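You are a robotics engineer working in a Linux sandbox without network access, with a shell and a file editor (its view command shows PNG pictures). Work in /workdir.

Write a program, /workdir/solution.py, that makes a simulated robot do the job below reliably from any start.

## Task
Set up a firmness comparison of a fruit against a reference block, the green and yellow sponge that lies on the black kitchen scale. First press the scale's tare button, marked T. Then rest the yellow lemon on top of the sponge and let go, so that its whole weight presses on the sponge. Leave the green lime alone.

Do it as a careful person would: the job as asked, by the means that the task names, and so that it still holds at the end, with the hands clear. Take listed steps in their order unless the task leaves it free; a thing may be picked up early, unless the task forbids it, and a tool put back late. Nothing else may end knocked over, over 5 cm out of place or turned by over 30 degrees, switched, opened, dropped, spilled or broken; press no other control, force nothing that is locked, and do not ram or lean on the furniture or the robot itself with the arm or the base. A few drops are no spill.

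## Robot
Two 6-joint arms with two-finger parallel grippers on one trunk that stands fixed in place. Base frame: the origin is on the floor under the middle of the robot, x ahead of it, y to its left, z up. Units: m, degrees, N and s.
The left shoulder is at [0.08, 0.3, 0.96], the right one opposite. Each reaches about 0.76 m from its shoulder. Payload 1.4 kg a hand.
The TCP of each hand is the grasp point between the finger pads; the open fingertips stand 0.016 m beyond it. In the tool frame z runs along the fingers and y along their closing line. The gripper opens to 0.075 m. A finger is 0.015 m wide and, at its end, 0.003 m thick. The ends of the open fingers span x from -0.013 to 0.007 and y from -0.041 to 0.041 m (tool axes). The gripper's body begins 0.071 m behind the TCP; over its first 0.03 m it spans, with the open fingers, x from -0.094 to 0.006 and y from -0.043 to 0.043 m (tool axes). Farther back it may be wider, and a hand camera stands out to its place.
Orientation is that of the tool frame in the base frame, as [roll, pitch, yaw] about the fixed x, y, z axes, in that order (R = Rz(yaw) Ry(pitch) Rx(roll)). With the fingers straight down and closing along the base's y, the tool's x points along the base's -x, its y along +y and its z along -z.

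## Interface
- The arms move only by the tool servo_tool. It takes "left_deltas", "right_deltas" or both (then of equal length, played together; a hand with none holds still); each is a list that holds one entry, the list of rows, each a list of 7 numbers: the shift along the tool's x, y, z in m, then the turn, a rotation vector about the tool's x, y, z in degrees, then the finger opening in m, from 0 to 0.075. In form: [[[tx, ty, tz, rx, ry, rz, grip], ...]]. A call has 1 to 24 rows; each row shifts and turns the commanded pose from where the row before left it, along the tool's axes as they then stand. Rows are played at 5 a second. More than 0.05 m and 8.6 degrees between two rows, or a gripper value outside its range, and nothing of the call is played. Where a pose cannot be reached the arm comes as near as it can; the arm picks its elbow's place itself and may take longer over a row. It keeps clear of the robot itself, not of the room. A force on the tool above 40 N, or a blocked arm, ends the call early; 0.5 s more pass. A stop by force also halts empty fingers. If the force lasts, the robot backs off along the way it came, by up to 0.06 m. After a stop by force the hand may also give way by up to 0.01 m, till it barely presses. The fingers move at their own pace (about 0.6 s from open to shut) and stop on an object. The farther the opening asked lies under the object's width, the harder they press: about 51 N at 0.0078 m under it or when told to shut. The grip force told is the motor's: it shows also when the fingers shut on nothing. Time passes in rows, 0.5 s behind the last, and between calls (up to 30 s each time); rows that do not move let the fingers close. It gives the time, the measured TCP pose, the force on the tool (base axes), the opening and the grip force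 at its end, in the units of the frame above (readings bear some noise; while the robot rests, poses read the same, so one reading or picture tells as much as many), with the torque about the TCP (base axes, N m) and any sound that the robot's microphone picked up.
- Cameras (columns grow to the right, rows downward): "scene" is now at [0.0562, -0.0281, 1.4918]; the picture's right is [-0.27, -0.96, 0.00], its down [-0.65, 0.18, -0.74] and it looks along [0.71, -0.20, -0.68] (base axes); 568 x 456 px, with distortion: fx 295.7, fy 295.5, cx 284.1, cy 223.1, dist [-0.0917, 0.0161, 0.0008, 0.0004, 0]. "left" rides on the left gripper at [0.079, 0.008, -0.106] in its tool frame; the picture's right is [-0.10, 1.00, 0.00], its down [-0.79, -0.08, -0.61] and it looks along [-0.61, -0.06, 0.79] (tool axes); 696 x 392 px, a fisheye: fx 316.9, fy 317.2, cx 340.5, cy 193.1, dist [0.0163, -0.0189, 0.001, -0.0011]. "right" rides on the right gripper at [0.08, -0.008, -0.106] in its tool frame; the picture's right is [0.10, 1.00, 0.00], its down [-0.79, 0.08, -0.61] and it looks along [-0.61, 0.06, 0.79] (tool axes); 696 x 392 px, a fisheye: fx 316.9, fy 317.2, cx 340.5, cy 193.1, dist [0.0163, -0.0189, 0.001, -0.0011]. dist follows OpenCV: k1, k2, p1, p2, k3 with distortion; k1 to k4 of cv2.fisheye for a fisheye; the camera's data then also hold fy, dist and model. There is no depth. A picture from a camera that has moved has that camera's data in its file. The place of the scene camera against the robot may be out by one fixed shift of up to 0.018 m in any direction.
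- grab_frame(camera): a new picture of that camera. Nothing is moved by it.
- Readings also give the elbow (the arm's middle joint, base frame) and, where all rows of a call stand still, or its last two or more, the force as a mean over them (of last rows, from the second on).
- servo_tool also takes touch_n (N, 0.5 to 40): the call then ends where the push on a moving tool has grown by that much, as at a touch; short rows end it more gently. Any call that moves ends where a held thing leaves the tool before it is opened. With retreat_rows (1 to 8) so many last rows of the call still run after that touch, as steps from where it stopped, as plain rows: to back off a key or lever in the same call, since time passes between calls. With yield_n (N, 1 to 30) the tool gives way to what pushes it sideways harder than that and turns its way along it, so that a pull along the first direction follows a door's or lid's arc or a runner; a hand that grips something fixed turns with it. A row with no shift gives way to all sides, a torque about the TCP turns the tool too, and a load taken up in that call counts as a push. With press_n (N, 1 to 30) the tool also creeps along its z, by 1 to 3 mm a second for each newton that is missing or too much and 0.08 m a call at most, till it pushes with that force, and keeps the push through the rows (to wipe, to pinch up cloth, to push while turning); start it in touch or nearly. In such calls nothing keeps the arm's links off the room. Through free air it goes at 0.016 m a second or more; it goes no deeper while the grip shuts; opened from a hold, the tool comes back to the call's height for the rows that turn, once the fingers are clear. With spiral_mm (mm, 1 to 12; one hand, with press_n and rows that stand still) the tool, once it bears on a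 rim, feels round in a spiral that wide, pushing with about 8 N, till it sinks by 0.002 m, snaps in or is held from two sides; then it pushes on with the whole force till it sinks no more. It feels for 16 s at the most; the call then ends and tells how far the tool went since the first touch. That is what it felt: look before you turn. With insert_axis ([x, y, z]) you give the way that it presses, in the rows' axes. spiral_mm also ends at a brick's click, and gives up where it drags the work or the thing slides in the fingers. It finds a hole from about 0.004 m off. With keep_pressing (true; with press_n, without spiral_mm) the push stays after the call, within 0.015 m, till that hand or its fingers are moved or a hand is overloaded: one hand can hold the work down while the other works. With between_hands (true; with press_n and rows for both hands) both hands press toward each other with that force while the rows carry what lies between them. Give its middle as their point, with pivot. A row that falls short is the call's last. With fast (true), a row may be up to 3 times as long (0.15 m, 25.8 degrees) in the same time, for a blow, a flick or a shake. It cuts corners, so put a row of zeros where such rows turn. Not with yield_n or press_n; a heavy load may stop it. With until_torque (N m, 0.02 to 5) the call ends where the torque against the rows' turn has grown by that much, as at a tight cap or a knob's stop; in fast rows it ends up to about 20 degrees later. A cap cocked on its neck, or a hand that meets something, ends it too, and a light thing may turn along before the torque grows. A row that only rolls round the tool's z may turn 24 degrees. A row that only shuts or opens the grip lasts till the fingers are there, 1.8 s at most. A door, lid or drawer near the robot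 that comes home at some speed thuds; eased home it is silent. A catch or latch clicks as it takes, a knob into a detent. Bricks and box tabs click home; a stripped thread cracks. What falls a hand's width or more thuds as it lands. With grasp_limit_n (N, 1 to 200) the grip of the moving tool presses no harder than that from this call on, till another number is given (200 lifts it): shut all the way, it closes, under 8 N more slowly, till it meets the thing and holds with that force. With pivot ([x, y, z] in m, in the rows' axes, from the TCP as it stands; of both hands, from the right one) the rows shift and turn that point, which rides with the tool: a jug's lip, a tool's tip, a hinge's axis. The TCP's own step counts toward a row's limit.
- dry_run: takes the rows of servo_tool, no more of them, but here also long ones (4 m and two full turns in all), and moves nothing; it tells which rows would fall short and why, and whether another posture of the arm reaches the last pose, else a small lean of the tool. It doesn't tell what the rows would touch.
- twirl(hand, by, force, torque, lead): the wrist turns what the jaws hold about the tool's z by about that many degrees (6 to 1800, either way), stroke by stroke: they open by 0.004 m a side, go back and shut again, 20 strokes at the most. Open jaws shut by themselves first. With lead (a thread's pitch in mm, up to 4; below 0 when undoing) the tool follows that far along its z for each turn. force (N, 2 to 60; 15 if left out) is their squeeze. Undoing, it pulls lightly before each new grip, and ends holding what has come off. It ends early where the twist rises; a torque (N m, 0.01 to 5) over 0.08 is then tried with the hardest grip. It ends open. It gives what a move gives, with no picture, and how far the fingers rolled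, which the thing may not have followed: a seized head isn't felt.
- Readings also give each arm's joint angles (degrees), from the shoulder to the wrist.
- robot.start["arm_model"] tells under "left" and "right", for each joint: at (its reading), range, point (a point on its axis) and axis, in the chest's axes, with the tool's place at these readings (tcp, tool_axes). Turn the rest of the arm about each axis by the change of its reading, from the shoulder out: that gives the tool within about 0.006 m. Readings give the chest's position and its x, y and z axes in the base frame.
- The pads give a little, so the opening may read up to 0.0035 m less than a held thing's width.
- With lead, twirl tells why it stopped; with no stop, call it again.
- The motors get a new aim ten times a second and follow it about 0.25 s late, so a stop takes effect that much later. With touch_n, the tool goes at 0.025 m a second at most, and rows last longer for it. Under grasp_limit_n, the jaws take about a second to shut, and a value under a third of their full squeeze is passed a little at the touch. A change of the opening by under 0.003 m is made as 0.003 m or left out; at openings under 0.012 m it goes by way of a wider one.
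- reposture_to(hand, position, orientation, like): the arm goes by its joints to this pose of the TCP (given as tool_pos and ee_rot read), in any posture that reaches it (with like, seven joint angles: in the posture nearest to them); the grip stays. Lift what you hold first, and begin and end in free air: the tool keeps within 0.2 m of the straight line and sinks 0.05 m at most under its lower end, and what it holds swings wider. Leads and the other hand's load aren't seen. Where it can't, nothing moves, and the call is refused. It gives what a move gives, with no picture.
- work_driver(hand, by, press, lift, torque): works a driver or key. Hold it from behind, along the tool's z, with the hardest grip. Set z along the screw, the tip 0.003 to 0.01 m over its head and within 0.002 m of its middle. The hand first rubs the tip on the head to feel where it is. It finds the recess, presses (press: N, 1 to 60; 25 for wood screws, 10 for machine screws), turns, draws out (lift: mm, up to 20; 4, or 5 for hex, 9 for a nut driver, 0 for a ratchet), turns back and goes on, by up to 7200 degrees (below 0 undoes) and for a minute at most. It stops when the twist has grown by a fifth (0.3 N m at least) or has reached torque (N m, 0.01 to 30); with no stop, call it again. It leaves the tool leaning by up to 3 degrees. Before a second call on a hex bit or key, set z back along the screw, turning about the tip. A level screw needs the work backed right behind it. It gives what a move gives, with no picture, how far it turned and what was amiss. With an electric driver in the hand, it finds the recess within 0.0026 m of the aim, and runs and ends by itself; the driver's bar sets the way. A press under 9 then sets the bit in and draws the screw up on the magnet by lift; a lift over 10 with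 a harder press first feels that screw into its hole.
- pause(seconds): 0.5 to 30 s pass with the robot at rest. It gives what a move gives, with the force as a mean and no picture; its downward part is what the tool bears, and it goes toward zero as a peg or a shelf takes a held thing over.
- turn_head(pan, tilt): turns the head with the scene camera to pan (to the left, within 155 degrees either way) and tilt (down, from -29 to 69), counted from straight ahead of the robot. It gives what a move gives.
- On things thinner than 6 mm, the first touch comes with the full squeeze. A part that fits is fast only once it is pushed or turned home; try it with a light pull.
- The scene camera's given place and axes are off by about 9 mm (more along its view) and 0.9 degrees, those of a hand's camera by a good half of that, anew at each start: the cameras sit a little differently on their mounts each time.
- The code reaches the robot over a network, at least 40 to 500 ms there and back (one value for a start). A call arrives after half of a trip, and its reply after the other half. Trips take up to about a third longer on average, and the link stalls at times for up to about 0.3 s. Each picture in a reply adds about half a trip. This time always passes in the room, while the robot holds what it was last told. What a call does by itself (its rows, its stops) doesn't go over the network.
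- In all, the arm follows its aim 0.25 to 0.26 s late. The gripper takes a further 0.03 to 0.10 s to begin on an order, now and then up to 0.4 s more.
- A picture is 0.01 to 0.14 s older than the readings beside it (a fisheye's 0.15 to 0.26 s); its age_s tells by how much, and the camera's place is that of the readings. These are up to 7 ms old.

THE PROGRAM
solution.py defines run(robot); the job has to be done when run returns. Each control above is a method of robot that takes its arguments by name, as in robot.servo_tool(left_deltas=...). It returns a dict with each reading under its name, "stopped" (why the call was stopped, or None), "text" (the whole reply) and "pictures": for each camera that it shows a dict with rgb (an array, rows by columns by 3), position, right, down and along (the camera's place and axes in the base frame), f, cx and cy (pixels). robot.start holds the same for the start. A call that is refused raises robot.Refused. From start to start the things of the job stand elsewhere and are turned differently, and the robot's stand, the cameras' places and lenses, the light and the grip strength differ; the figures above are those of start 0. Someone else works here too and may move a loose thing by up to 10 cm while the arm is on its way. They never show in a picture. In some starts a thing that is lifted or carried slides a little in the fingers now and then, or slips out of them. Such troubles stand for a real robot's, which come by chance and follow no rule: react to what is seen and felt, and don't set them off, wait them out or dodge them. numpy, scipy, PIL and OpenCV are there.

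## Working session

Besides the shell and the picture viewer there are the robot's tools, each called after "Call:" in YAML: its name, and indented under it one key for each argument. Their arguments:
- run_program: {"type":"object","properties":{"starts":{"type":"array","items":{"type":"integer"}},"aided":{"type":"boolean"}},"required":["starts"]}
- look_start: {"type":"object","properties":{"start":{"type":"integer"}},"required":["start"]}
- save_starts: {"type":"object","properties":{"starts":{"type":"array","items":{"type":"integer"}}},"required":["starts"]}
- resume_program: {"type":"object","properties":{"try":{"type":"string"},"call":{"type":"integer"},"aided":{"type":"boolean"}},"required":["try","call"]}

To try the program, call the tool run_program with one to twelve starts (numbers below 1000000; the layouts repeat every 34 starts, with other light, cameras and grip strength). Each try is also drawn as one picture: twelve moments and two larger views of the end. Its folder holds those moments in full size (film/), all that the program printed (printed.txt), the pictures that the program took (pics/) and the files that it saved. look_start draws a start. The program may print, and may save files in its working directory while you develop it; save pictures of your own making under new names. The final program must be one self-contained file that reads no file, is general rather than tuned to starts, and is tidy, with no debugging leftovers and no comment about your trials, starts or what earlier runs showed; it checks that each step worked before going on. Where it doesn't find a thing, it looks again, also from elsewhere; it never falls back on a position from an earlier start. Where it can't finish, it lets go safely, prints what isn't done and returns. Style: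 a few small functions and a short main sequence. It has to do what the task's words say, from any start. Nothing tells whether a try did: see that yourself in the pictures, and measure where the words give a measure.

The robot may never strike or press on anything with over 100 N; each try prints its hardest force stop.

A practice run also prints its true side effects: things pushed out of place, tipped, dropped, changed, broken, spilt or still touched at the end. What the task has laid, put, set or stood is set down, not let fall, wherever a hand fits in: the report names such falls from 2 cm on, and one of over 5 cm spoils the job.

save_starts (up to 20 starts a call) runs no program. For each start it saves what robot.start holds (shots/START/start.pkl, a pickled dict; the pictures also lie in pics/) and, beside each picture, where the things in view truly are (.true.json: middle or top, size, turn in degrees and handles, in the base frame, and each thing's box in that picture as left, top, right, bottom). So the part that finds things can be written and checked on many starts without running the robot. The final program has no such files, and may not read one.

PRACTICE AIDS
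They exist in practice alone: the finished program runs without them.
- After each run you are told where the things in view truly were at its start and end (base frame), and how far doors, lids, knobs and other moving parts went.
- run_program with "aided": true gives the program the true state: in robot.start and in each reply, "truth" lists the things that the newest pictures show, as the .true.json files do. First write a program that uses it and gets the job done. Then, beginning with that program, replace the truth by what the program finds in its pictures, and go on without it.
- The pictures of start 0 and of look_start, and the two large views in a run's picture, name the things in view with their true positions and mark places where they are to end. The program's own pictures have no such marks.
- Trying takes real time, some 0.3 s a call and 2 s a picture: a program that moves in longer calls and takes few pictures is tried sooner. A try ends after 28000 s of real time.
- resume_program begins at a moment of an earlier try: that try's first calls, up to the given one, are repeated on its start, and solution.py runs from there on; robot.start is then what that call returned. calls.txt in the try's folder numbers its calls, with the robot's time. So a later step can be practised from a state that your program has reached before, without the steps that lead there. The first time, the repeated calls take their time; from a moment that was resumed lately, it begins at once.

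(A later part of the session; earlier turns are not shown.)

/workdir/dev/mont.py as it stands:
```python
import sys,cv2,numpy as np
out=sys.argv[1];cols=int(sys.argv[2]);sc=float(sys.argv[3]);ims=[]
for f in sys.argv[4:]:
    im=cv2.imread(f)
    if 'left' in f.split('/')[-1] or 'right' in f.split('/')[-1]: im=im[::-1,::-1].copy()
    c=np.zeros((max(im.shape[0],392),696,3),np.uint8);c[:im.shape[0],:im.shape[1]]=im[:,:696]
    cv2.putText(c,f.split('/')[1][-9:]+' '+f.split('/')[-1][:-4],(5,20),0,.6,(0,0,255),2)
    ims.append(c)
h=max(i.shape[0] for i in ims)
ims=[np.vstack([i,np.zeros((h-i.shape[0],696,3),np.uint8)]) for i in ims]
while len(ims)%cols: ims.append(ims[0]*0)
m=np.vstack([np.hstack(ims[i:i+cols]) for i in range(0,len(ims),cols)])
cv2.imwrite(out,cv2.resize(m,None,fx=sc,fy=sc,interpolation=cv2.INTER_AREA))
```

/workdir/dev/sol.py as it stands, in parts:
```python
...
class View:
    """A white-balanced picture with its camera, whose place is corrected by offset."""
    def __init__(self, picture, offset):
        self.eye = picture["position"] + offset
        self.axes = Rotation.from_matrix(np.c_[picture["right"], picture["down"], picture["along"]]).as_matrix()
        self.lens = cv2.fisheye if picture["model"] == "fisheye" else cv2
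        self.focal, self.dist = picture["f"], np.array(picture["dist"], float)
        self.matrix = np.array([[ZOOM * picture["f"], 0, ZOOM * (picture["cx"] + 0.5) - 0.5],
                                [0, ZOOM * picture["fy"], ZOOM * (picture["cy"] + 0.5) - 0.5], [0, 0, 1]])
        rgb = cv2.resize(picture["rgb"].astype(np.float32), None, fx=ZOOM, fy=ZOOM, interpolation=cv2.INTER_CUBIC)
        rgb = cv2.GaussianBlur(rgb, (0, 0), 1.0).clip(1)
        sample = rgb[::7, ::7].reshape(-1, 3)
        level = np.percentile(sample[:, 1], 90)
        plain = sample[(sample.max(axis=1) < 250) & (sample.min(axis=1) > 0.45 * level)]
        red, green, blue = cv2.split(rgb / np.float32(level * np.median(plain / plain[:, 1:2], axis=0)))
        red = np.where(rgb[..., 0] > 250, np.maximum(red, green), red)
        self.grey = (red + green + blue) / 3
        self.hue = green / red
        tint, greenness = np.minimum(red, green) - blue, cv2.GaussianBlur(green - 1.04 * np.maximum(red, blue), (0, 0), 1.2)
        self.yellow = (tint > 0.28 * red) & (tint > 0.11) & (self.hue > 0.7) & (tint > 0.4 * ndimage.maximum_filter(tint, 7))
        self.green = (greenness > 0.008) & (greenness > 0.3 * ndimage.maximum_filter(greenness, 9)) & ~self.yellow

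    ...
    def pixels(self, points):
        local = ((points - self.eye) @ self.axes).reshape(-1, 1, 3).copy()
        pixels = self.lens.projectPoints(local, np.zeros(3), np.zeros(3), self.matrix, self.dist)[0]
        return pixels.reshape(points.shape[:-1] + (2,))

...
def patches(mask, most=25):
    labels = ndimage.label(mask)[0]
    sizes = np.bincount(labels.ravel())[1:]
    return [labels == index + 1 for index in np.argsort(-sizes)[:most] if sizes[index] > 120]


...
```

```bash
cd /workdir && sed -n '/plan_move/,$p' runs/006_start33/trace.txt | cut -c1-130; echo; sed -n '/plan_move/,$p' runs/006_start9/trace.txt | cut -c1-130 | grep -v "find_scale"
```

```text
28 plan_move left (-70, 42) None (0, 42) 
30    left t 77.3 pos [ 387.1   14.8 1156. ] lag [-2.3  1.2 -3.7] F [-0.4, 0.6, 0.3] w 0.0748 0.0
31    left t 79.2 pos [ 422.2  -11.4 1010.4] lag [-2.7 -0.1  4.4] F [-3.9, 2.4, 0.2] w 0.0748 0.1
32 find_lemon [445.4 -66.1 941.8] [   0.   -2. -101.] 0.90
33    left t 82.0 pos [432.6 -27.7 978.3] lag [-2.9  3.7  0.1] F [-3.7, 3.4, -2.4] w 0.0748 0.0
34    left t 83.1 pos [434.9 -32.1 982.5] lag [-0.8  3.1 -0.1] F [-8.2, 6.1, -3.6] w 0.0748 0.0
35    left t 84.1 pos [433.9 -32.9 982.5] lag [ 0.3  1.7 -0.2] F [-1.4, 2.5, -0.6] w 0.0748 0.0
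36 find_lemon [443.7 -68.1 942.2] [  -0.   -3. -102.] 0.88
37    left t 87.3 pos [435.8 -49.7 960.7] lag [-1.9  4.4 -0.2] F [-8.4, 6.0, -1.9] w 0.0748 0.0
38    left t 88.3 pos [437.5 -52.6 961. ] lag [-2.4  4.3  0. ] F [-4.0, 4.1, -0.7] w 0.0748 0.1
39 find_lemon [443.  -68.6 942.3] [   0.   -3. -100.] 0.85
40    left t 91.1 pos [442.9 -68.2 942.1] lag [-2.5  4.7 -0.1] F [-4.5, 5.0, -0.4] w 0.0748 0.1
41 find_lemon [443.  -70.9 941.2] [  -0.   -3. -107.] 0.75
41 in_hand [-1.3 -0.9  2.4] [ 152.  -30. -136.] 
42    left t 94.9 pos [445.8 -70.7 943.5] lag [0.4 2.2 1.3] F [3.5, -1.5, 2.1] w 0.058 11.8
43    left t 96.1 pos [445.8 -70.7 943.3] lag [0.4 2.2 1.1] F [1.3, -1.2, 2.2] w 0.058 10.7
44 find_lemon [446.9 -71.7 939.9] [  -0.   -3. -105.] 0.60
44 in_hand [1.3 0.7 3.4] [ 153.  -30. -138.] 
46    left t 107.2 pos [ 526.3  160.8 1013.5] lag [ -5.3  -0.7 -10.2] F [-3.6, 1.8, -4.6] w 0.0577 10.6
47 find_lemon [ 522.2  160.8 1011.8] [ -1.  -4. -29.] 0.68
47 in_hand [ 4.2 -0.1 -1.4] [ 158.  -31. -147.] 
47 find_sponge [546.7 164.8 964. ] [-1. -2.  2.] 0.81
48    left t 109.9 pos [ 549.6  166.  1012.1] lag [-5.1  0.1 -7.3] F [-4.7, 0.7, -2.6] w 0.0577 11.0
49    left t 111.1 pos [ 549.7  166.  1011.7] lag [-4.7  0.8 -4.9] F [-1.0, -0.1, -0.7] w 0.0577 10.9
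50    left t 112.4 pos [ 549.7  165.8 1011. ] lag [-4.3  1.3 -3.2] F [2.0, -1.4, 0.7] w 0.0577 11.2
51 find_lemon [ 546.1  165.5 1009.1] [ -0.  -5. -27.] 0.68
51 in_hand [ 4.  -0.3 -0.9] [ 159.  -31. -148.] 
51 find_sponge [548.1 163.5 962.6] [-0. -3.  2.] 0.73
52    left t 114.9 pos [550.  165.  997.5] lag [-4.3  2.3 -3.8] F [-1.1, 0.4, 0.4] w 0.0577 11.0
53 find_lemon [546.6 165.2 995.4] [ -1.  -5. -28.] 0.70
53 in_hand [ 3.9  0.2 -0.7] [ 158.  -31. -147.] 
53 find_sponge [547.2 163.4 962.2] [-0. -2.  2.] 0.71
54    left t 117.2 pos [550.7 162.7 992.2] lag [-3.5  1.6 -2.5] F [2.0, -0.4, 1.6] w 0.0577 10.8
56    left t 120.2 pos [551.7 163.3 990.7] lag [-2.5  2.2 -4. ] F [-2.7, 1.0, -1.0] w 0.075 0.0
58    left t 123.8 pos [ 494.8  161.9 1051.1] lag [  0.8   0.8 -10.4] F [0.2, 0.1, -2.4] w 0.075 0.1
61    left t 132.1 pos [ 243.   482.3 1158.1] lag [ 0.5 -0.2 -2.1] F [2.2, 0.2, 3.1] w 0.075 0.0
63 find_scale [443.7 161.8 927.1] [-0.  0.  0.] 0.82
63 find_sponge [546.5 161.1 959.6] [-0.  0. -1.] 0.86
63 find_lemon [ 309.2 -187.8  938.6] [  0.   0. 164.] 0.66
63 plan_move left (-30, 46) None (0, 46) 
65    left t 149.3 pos [ 238.7 -110.9 1151.8] lag [-2.9  3.7 -7.8] F [-1.9, 7.2, -5.5] w 0.075 0.0
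66    left t 151.4 pos [ 250.7 -153.9 1000.8] lag [-2.5  1.6 -0.3] F [-1.4, -1.7, 1.1] w 0.075 0.1
67 find_lemon None 0.00
69    left t 163.9 pos [ 241.8  482.8 1156.6] lag [-0.7  0.3 -3.6] F [0.5, -1.1, 0.2] w 0.075 0.1
71 find_scale [443.6 161.9 927.2] [-1.  0.  0.] 0.82
71 find_sponge [545.7 160.9 959.5] [-0. -0. -0.] 0.88
71 find_lemon [ 309.  -187.9  938.5] [ -0.   0. 165.] 0.67
71 plan_move left (-30, 46) None (0, 46) 
73    left t 181.7 pos [ 238.4 -111.9 1151.4] lag [-3.   2.8 -8.2] F [0.2, 3.9, -2.8] w 0.075 0.1
74    left t 183.5 pos [ 250.  -153.5  994.5] lag [-2.9  2.  -6.5] F [-0.3, 4.2, -0.4] w 0.075 0.0
75 find_lemon None 0.00

28 plan_move right (40, 46) [490.  -10.  938.6] (0, 46) 
31    right t 78.5 pos [ 469.7  -90.5 1163.2] lag [-2.1 -2.1 -2. ] F [-1.8, -0.8, -2.3] w 0.075 0.1
32 lens_shift [-2.5  0.4 -0.8] 
33    right t 81.2 pos [ 511.5  -70.7 1005. ] lag [ 0.  -0.2  3.4] F [0.4, 1.1, 0.9] w 0.075 0.1
34 find_lemon [551.5 -24.4 938.5] [  -0.   -1. -147.] 0.92
35    right t 84.3 pos [521.8 -52.4 979.5] lag [ 0.6 -2.7  6.2] F [-1.5, -1.7, 1.8] w 0.075 0.0
36    right t 85.5 pos [522.3 -48.7 978.9] lag [ 1.7 -1.6  8.4] F [-0.4, -0.6, 2.7] w 0.075 0.0
37    right t 86.7 pos [520.5 -49.5 973.5] lag [ 0.9 -1.2  5.2] F [1.4, 0.1, 0.4] w 0.075 0.1
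38 find_lemon [551.7 -22.8 937.5] [  -0.   -2. -147.] 0.90
39    right t 89.9 pos [535.7 -36.8 951.9] lag [-1.3 -3.7  2.3] F [-6.0, -3.9, -0.7] w 0.075 0.1
40    right t 91.1 pos [540.6 -33.3 955.7] lag [ 1.3 -2.7  3.2] F [-6.2, -3.1, -1.4] w 0.075 0.3
41    right t 92.3 pos [540.2 -32.9 956.7] lag [ 3.6 -1.3  5. ] F [2.5, 0.1, 0.8] w 0.075 0.1
42 find_lemon [553.2 -22.8 936.4] [  -0.   -4. -150.] 0.78
43    right t 95.3 pos [548.  -25.7 933.2] lag [-1.6 -4.1  1.9] F [-6.8, -4.0, -1.2] w 0.075 0.1
44    right t 96.5 pos [556.1 -21.4 939.1] lag [ 1.3 -2.7  4.6] F [-7.0, -4.0, -1.0] w 0.075 0.0
45    right t 97.7 pos [554.6 -21.9 936.1] lag [ 2.7 -1.7  4.4] F [4.1, 0.8, 2.3] w 0.075 0.1
46 find_lemon [552.9 -19.7 936.4] [  -0.   -3. -113.] 0.75
46 in_hand [-0.3  2.8 -0.1] [153.  43. -38.] 
47    right t 101.6 pos [554.4 -22.1 935.6] lag [ 2.5 -1.9  3.9] F [0.1, -0.9, 1.0] w 0.0547 10.2
48    right t 102.9 pos [554.4 -22.1 935.6] lag [ 2.5 -1.9  3.9] F [0.4, -0.7, 0.3] w 0.0546 9.9
49 find_lemon [552.4 -18.6 936.8] [ 0. -3. 65.] 0.69
49 in_hand [-1.3  3.9 -0.3] [-157.  -39.  147.] 
51    right t 112.1 pos [ 488.3  -12.8 1017.5] lag [-1.7 -2.8 -6.2] F [-5.2, -6.3, -5.9] w 0.0546 10.2
52    right t 114.7 pos [488.9 -10.8 950.3] lag [-2.8 -3.6 -3. ] F [0.8, 0.2, 0.5] w 0.0546 10.2
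53    right t 115.9 pos [490.  -10.  950.5] lag [-2.8 -3.6  0.3] F [0.6, -0.8, 0.6] w 0.0546 10.1
54    right t 117.1 pos [491.   -9.  947.7] lag [-1.8 -2.6  0.9] F [-0.3, 0.2, 1.6] w 0.0546 10.2
55    right t 120.0 pos [493.5  -7.8 933.1] lag [  0.7  -1.4 -13.7] F [0.7, 0.2, 2.3] w 0.0546 10.3
57    right t 123.1 pos [494.9  -7.7 931.1] lag [  2.1  -1.3 -15.7] F [-0.8, -1.3, -0.1] w 0.0747 0.0
59    right t 126.6 pos [431.9  -6.  985.2] lag [  3.8   0.4 -24.2] F [4.1, 4.1, 0.2] w 0.0747 0.1
62    right t 137.2 pos [ 244.1 -482.6 1138.3] lag [  1.6  -0.1 -21.9] F [2.5, -2.2, 4.6] w 0.0747 0.1
64 find_sponge [589.1 197.  960.1] [ 0. -0.  0.] 0.61
64 find_lemon [494.  -14.5 939.2] [ 0. -0. -4.] 0.88
64 plan_move left (-20, 42) None (-10, 46) 
66    left t 152.7 pos [ 401.    35.4 1158.5] lag [-3.8  0.7 -1.3] F [-1.0, 0.9, -0.3] w 0.075 0.1
67    left t 154.7 pos [ 434.7    5.  1011.1] lag [-2.7 -1.   5. ] F [-5.5, 3.2, -2.2] w 0.075 0.0
68 find_lemon [494.1  -8.1 938.1] [-0. -1. -2.] 0.90
69    left t 158.1 pos [460.5   4.1 980.8] lag [-1.7 -1.5  6.8] F [-0.6, -1.2, 1.2] w 0.075 0.0
70    left t 159.3 pos [459.5   4.5 977.9] lag [-1.8 -1.5  5.8] F [0.0, -0.2, 1.8] w 0.075 0.1
71 find_lemon [494.3  -9.4 937.9] [ -0.  -1. 178.] 0.93
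72    left t 162.2 pos [474.8  -1.1 951. ] lag [-5.6  1.1  0.3] F [-5.8, 3.1, -0.8] w 0.075 0.1
73    left t 163.3 pos [481.5  -5.8 959.4] lag [-2.6 -1.   3.3] F [-5.0, 3.3, -1.5] w 0.075 0.1
74    left t 164.6 pos [480.3  -4.9 956.2] lag [-0.9 -2.2  3.1] F [0.3, -2.7, 0.9] w 0.075 0.1
75 find_lemon [494.  -10.  938.2] [ -0.  -2. 175.] 0.86
76    left t 167.3 pos [489.2  -6.7 935.2] lag [-5.7  1.1  0. ] F [-4.5, 3.0, -0.6] w 0.075 0.1
77    left t 168.6 pos [497.3 -12.3 942.4] lag [-2.5 -1.2  4.2] F [-4.9, 3.0, -0.6] w 0.075 0.1
78    left t 169.9 pos [495.1 -11.  937.1] lag [-1.4 -2.1  3. ] F [1.5, -1.1, 1.3] w 0.075 0.1
79 find_lemon [493.   -9.8 938.7] [ -1.  -2. 178.] 0.73
79 in_hand [ 0.7  0.5 -2.8] [163.  42. -24.] 
80    left t 173.4 pos [495.4 -10.5 935.6] lag [-1.1 -1.6  1.5] F [2.1, -2.5, 1.5] w 0.0566 8.6
81    left t 174.8 pos [495.4 -10.4 935.6] lag [-1.1 -1.5  1.5] F [1.6, -1.6, 1.5] w 0.0565 8.5
82 find_lemon [493.7 -10.4 938.7] [ -1.  -3. 177.] 0.70
82 in_hand [-0.9 -0.6 -3.4] [163.  43. -23.] 
84    left t 183.7 pos [ 568.6  198.6 1011. ] lag [ -6.9  -0.8 -12.7] F [-1.2, -0.7, -2.5] w 0.0555 11.8
85 find_lemon [ 565.2  198.5 1014.2] [  -1.   -1. -174.] 0.70
85 in_hand [ 0.2 -0.6 -4.6] [164.  42. -22.] 
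85 find_sponge [586.9 198.1 959.8] [ 1. -0.  1.] 0.88
86    left t 186.7 pos [ 589.9  197.4 1005.1] lag [-7.  -1.  -7.8] F [-8.3, 0.6, -5.0] w 0.0555 12.1
87    left t 187.8 pos [ 592.5  197.  1006.4] lag [-4.7 -1.6 -1.6] F [2.1, -1.2, 0.9] w 0.0555 11.9
88    left t 189.0 pos [589.2 198.  993.3] lag [-5.6 -1.1 -8.6] F [3.6, -1.8, 0.5] w 0.0555 11.9
89 find_lemon [585.3 197.8 995.7] [-0. -1.  4.] 0.70
89 in_hand [ 1.1 -0.8 -4.4] [-168.  -42.  162.] 
89 find_sponge [587.8 197.7 959.2] [ 1. -0.  1.] 0.86
90    left t 191.5 pos [591.  197.5 994. ] lag [-6. -1. -5.] F [0.5, -0.6, 0.4] w 0.0555 11.7
91    left t 192.7 pos [592.2 197.7 993.5] lag [-5.3 -0.7 -1.9] F [0.7, -0.5, 1.4] w 0.0555 12.2
92    left t 193.9 pos [591.4 197.5 987.8] lag [-5.3 -0.6 -4.5] F [2.7, -0.9, 1.6] w 0.0555 11.7
93 find_lemon [587.6 197.5 990.2] [-1. -2.  4.] 0.72
93 in_hand [ 1.  -0.6 -4.4] [-168.  -41.  162.] 
93 find_sponge [588.2 197.4 958.8] [ 1. -0.  0.] 0.80
94    left t 196.3 pos [592.6 197.4 984.5] lag [-4.5 -0.3 -3. ] F [1.8, -0.8, 1.2] w 0.0555 12.0
96    left t 199.3 pos [594.2 196.4 985.6] lag [-2.9 -1.3 -1.9] F [-0.3, -0.6, 0.8] w 0.0748 0.1
98    left t 203.0 pos [ 536.4  207.7 1048.2] lag [ 3.  -1.3 -1.9] F [6.6, -1.2, 1.3] w 0.0748 0.1
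101    left t 211.3 pos [ 242.6  480.6 1160.8] lag [ 0.1 -1.9  0.6] F [1.2, 0.0, 2.3] w 0.0748 0.1
103 find_sponge [588.  196.6 959.7] [-0. -0.  0.] 0.71
103 find_lemon [ 308.2 -229.   938.5] [  0.   0. 168.] 0.63
103 plan_move left (-30, 50) None (0, 50) 
105    left t 228.3 pos [ 236.3 -150.7 1164.1] lag [-2.6  2.1 -2.6] F [-1.1, 6.0, -4.2] w 0.0748 0.1
106    left t 230.2 pos [ 244.5 -194.7  997.4] lag [-4.  -0.2  1. ] F [-1.8, 4.6, -1.5] w 0.0748 0.1
107 find_lemon None 0.00
```

```bash
cd /workdir && ls runs/006_start33/pics/*.png | xargs -n1 basename | tr '\n' ' '; python dev/mont.py dev/z.png 4 0.62 $(ls runs/006_start33/pics/*left.png | tail -n 16)
```

```text
000_left.png 000_right.png 000_scene.png 005_scene.png 006_left.png 011_left.png 015_left.png 020_left.png 023_left.png 030_left.png 037_scene.png 042_left.png 047_left.png 051_left.png 053_left.png 057_left.png 061_left.png 066_left.png 068_left.png 071_left.png 073_left.png 076_left.png 081_scene.png 086_left.png 091_scene.png 096_left.png 
```

View /workdir/dev/z.png

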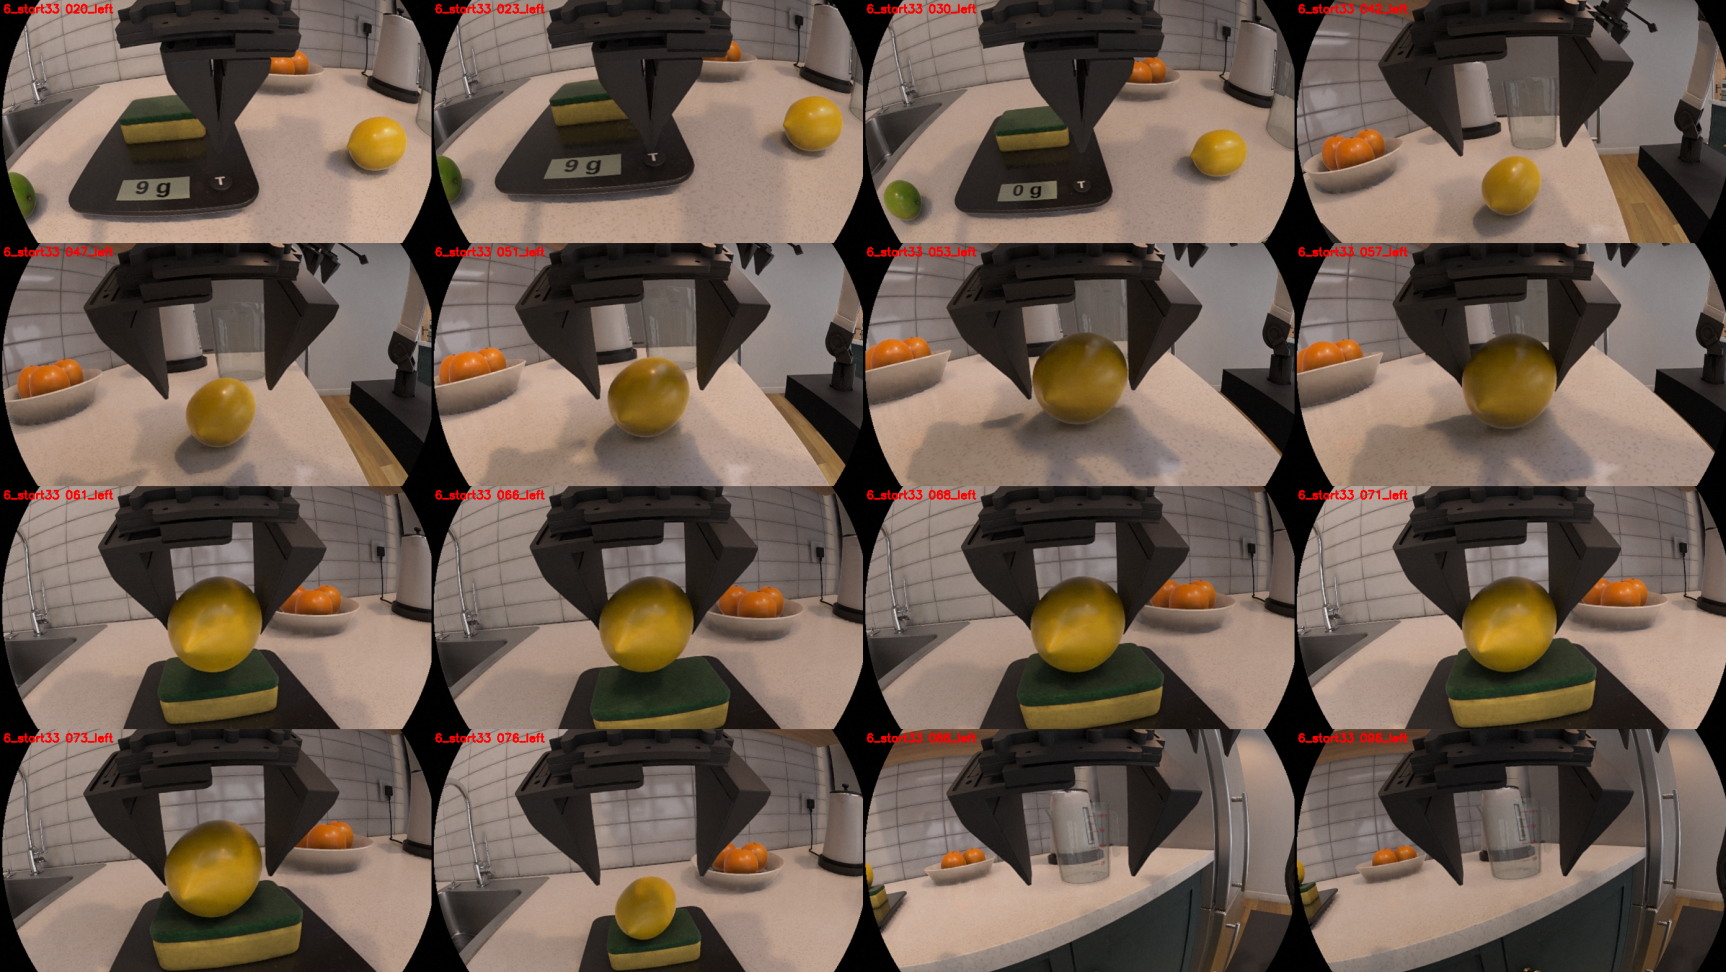

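```bash
cd /workdir && cat > dev/lib.py <<'EOF'
import sys;sys.path.insert(0,'/workdir/dev')
import sol
from sol import *
import pickle,glob
np.set_printoptions(precision=3,suppress=True,linewidth=200)
def load(run): return pickle.load(open(glob.glob(f'/workdir/runs/{run}/log.pkl')[0],'rb'))
def pic(L,i): return list(L[i][2]['pictures'].values())[0]
def big(P): return cv2.resize(P['rgb'][:,:,::-1],None,fx=2,fy=2,interpolation=cv2.INTER_CUBIC)
def edges(v,im):
    im[v.yellow^ndimage.binary_erosion(v.yellow,iterations=2)]=(255,0,0);im[v.green^ndimage.binary_erosion(v.green,iterations=2)]=(255,0,255);return im
def draw(im,v,pts,col=(0,0,255)):
    cv2.polylines(im,[cv2.convexHull((v.pixels(pts)*8).astype(np.int32))],True,col,1,cv2.LINE_AA,3)
def grid(ims,cols,sc=1,out='/workdir/dev/z.png'):
    while len(ims)%cols: ims.append(ims[0]*0)
    cv2.imwrite(out,cv2.resize(np.vstack([np.hstack(ims[i:i+cols]) for i in range(0,len(ims),cols)]),None,fx=sc,fy=sc,interpolation=cv2.INTER_AREA))
EOF
python - <<'EOF'
s=open('/workdir/dev/sol.py').read()
s=s.replace("(tint > 0.28 * red) & (tint > 0.11)","(tint > 0.28 * red) & (tint > 0.055)")
s=s.replace("        self.yellow = (","        self.saturation = tint / red\n        self.yellow = (").replace("(tint > 0.28 * red)","(self.saturation > 0.28)")
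open('/workdir/dev/sol.py','w').write(s)
EOF
cat > dev/t17.py <<'EOF'
from lib import *
ims=[]
for run,idx in(('006_start33',(41,44,51,53)),('006_start9',(46,49,85,93))):
    L=load(run)
    for i in idx:
        v=View(pic(L,i),np.zeros(3));ims.append(edges(v,big(pic(L,i)))[::-1,::-1][200:784,400:1000])
        print(run,i,[(int(p.sum()),round(float(np.median(v.hue[p])),2),round(float(np.median(v.saturation[p])),2)) for p in patches(v.yellow,4)])
for run,i in(('006_start33',63),('006_start9',103)):
    L=load(run);v=View(pic(L,i),np.zeros(3));im=edges(v,big(pic(L,i)));ims+= [im[150:734,:600],im[200:784,500:1100]]
    print(run,i,[(int(p.sum()),round(float(np.median(v.hue[p])),2),round(float(np.median(v.saturation[p])),2)) for p in patches(v.yellow,12)])
grid(ims,4,.7)
EOF
cd dev && python t17.py
```

```text
006_start33 41 [(65041, 0.84, 0.59), (310, 0.82, 0.3), (144, 0.72, 0.31)]
006_start33 44 [(68719, 0.84, 0.6), (168, 0.72, 0.31)]
006_start33 51 [(71253, 0.85, 0.67), (19982, 0.92, 0.46)]
006_start33 53 [(71634, 0.85, 0.67), (37482, 0.92, 0.46), (437, 0.91, 0.31), (182, 0.92, 0.31)]
006_start9 46 [(64476, 0.83, 0.64), (4303, 0.93, 0.44), (3039, 1.26, 0.5), (134, 0.83, 0.34)]
006_start9 49 [(64898, 0.83, 0.65), (7721, 0.92, 0.46), (3089, 1.27, 0.5), (129, 0.84, 0.33)]
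006_start9 85 [(65459, 0.84, 0.65), (31103, 0.91, 0.43), (380, 0.92, 0.3), (332, 0.92, 0.29)]
006_start9 93 [(65827, 0.85, 0.66), (49119, 0.91, 0.43), (1877, 0.92, 0.3), (749, 0.92, 0.29)]
006_start33 63 [(23369, 0.81, 0.3), (7411, 0.81, 0.3), (6238, 0.81, 0.3), (2634, 0.84, 0.65), (1749, 1.15, 0.62), (1531, 0.93, 0.39), (862, 0.83, 0.28), (762, 0.81, 0.3), (348, 0.83, 0.33), (268, 0.82, 0.33), (257, 0.81, 0.36), (213, 0.8, 0.33)]
006_start9 103 [(27656, 0.81, 0.31), (7507, 0.82, 0.3), (2999, 0.84, 0.65), (2234, 0.93, 0.42), (2098, 1.16, 0.62), (1465, 0.82, 0.29), (694, 0.78, 0.29), (492, 0.81, 0.29), (469, 0.85, 0.34), (404, 0.85, 0.29), (369, 0.82, 0.32), (328, 0.84, 0.36)]
```

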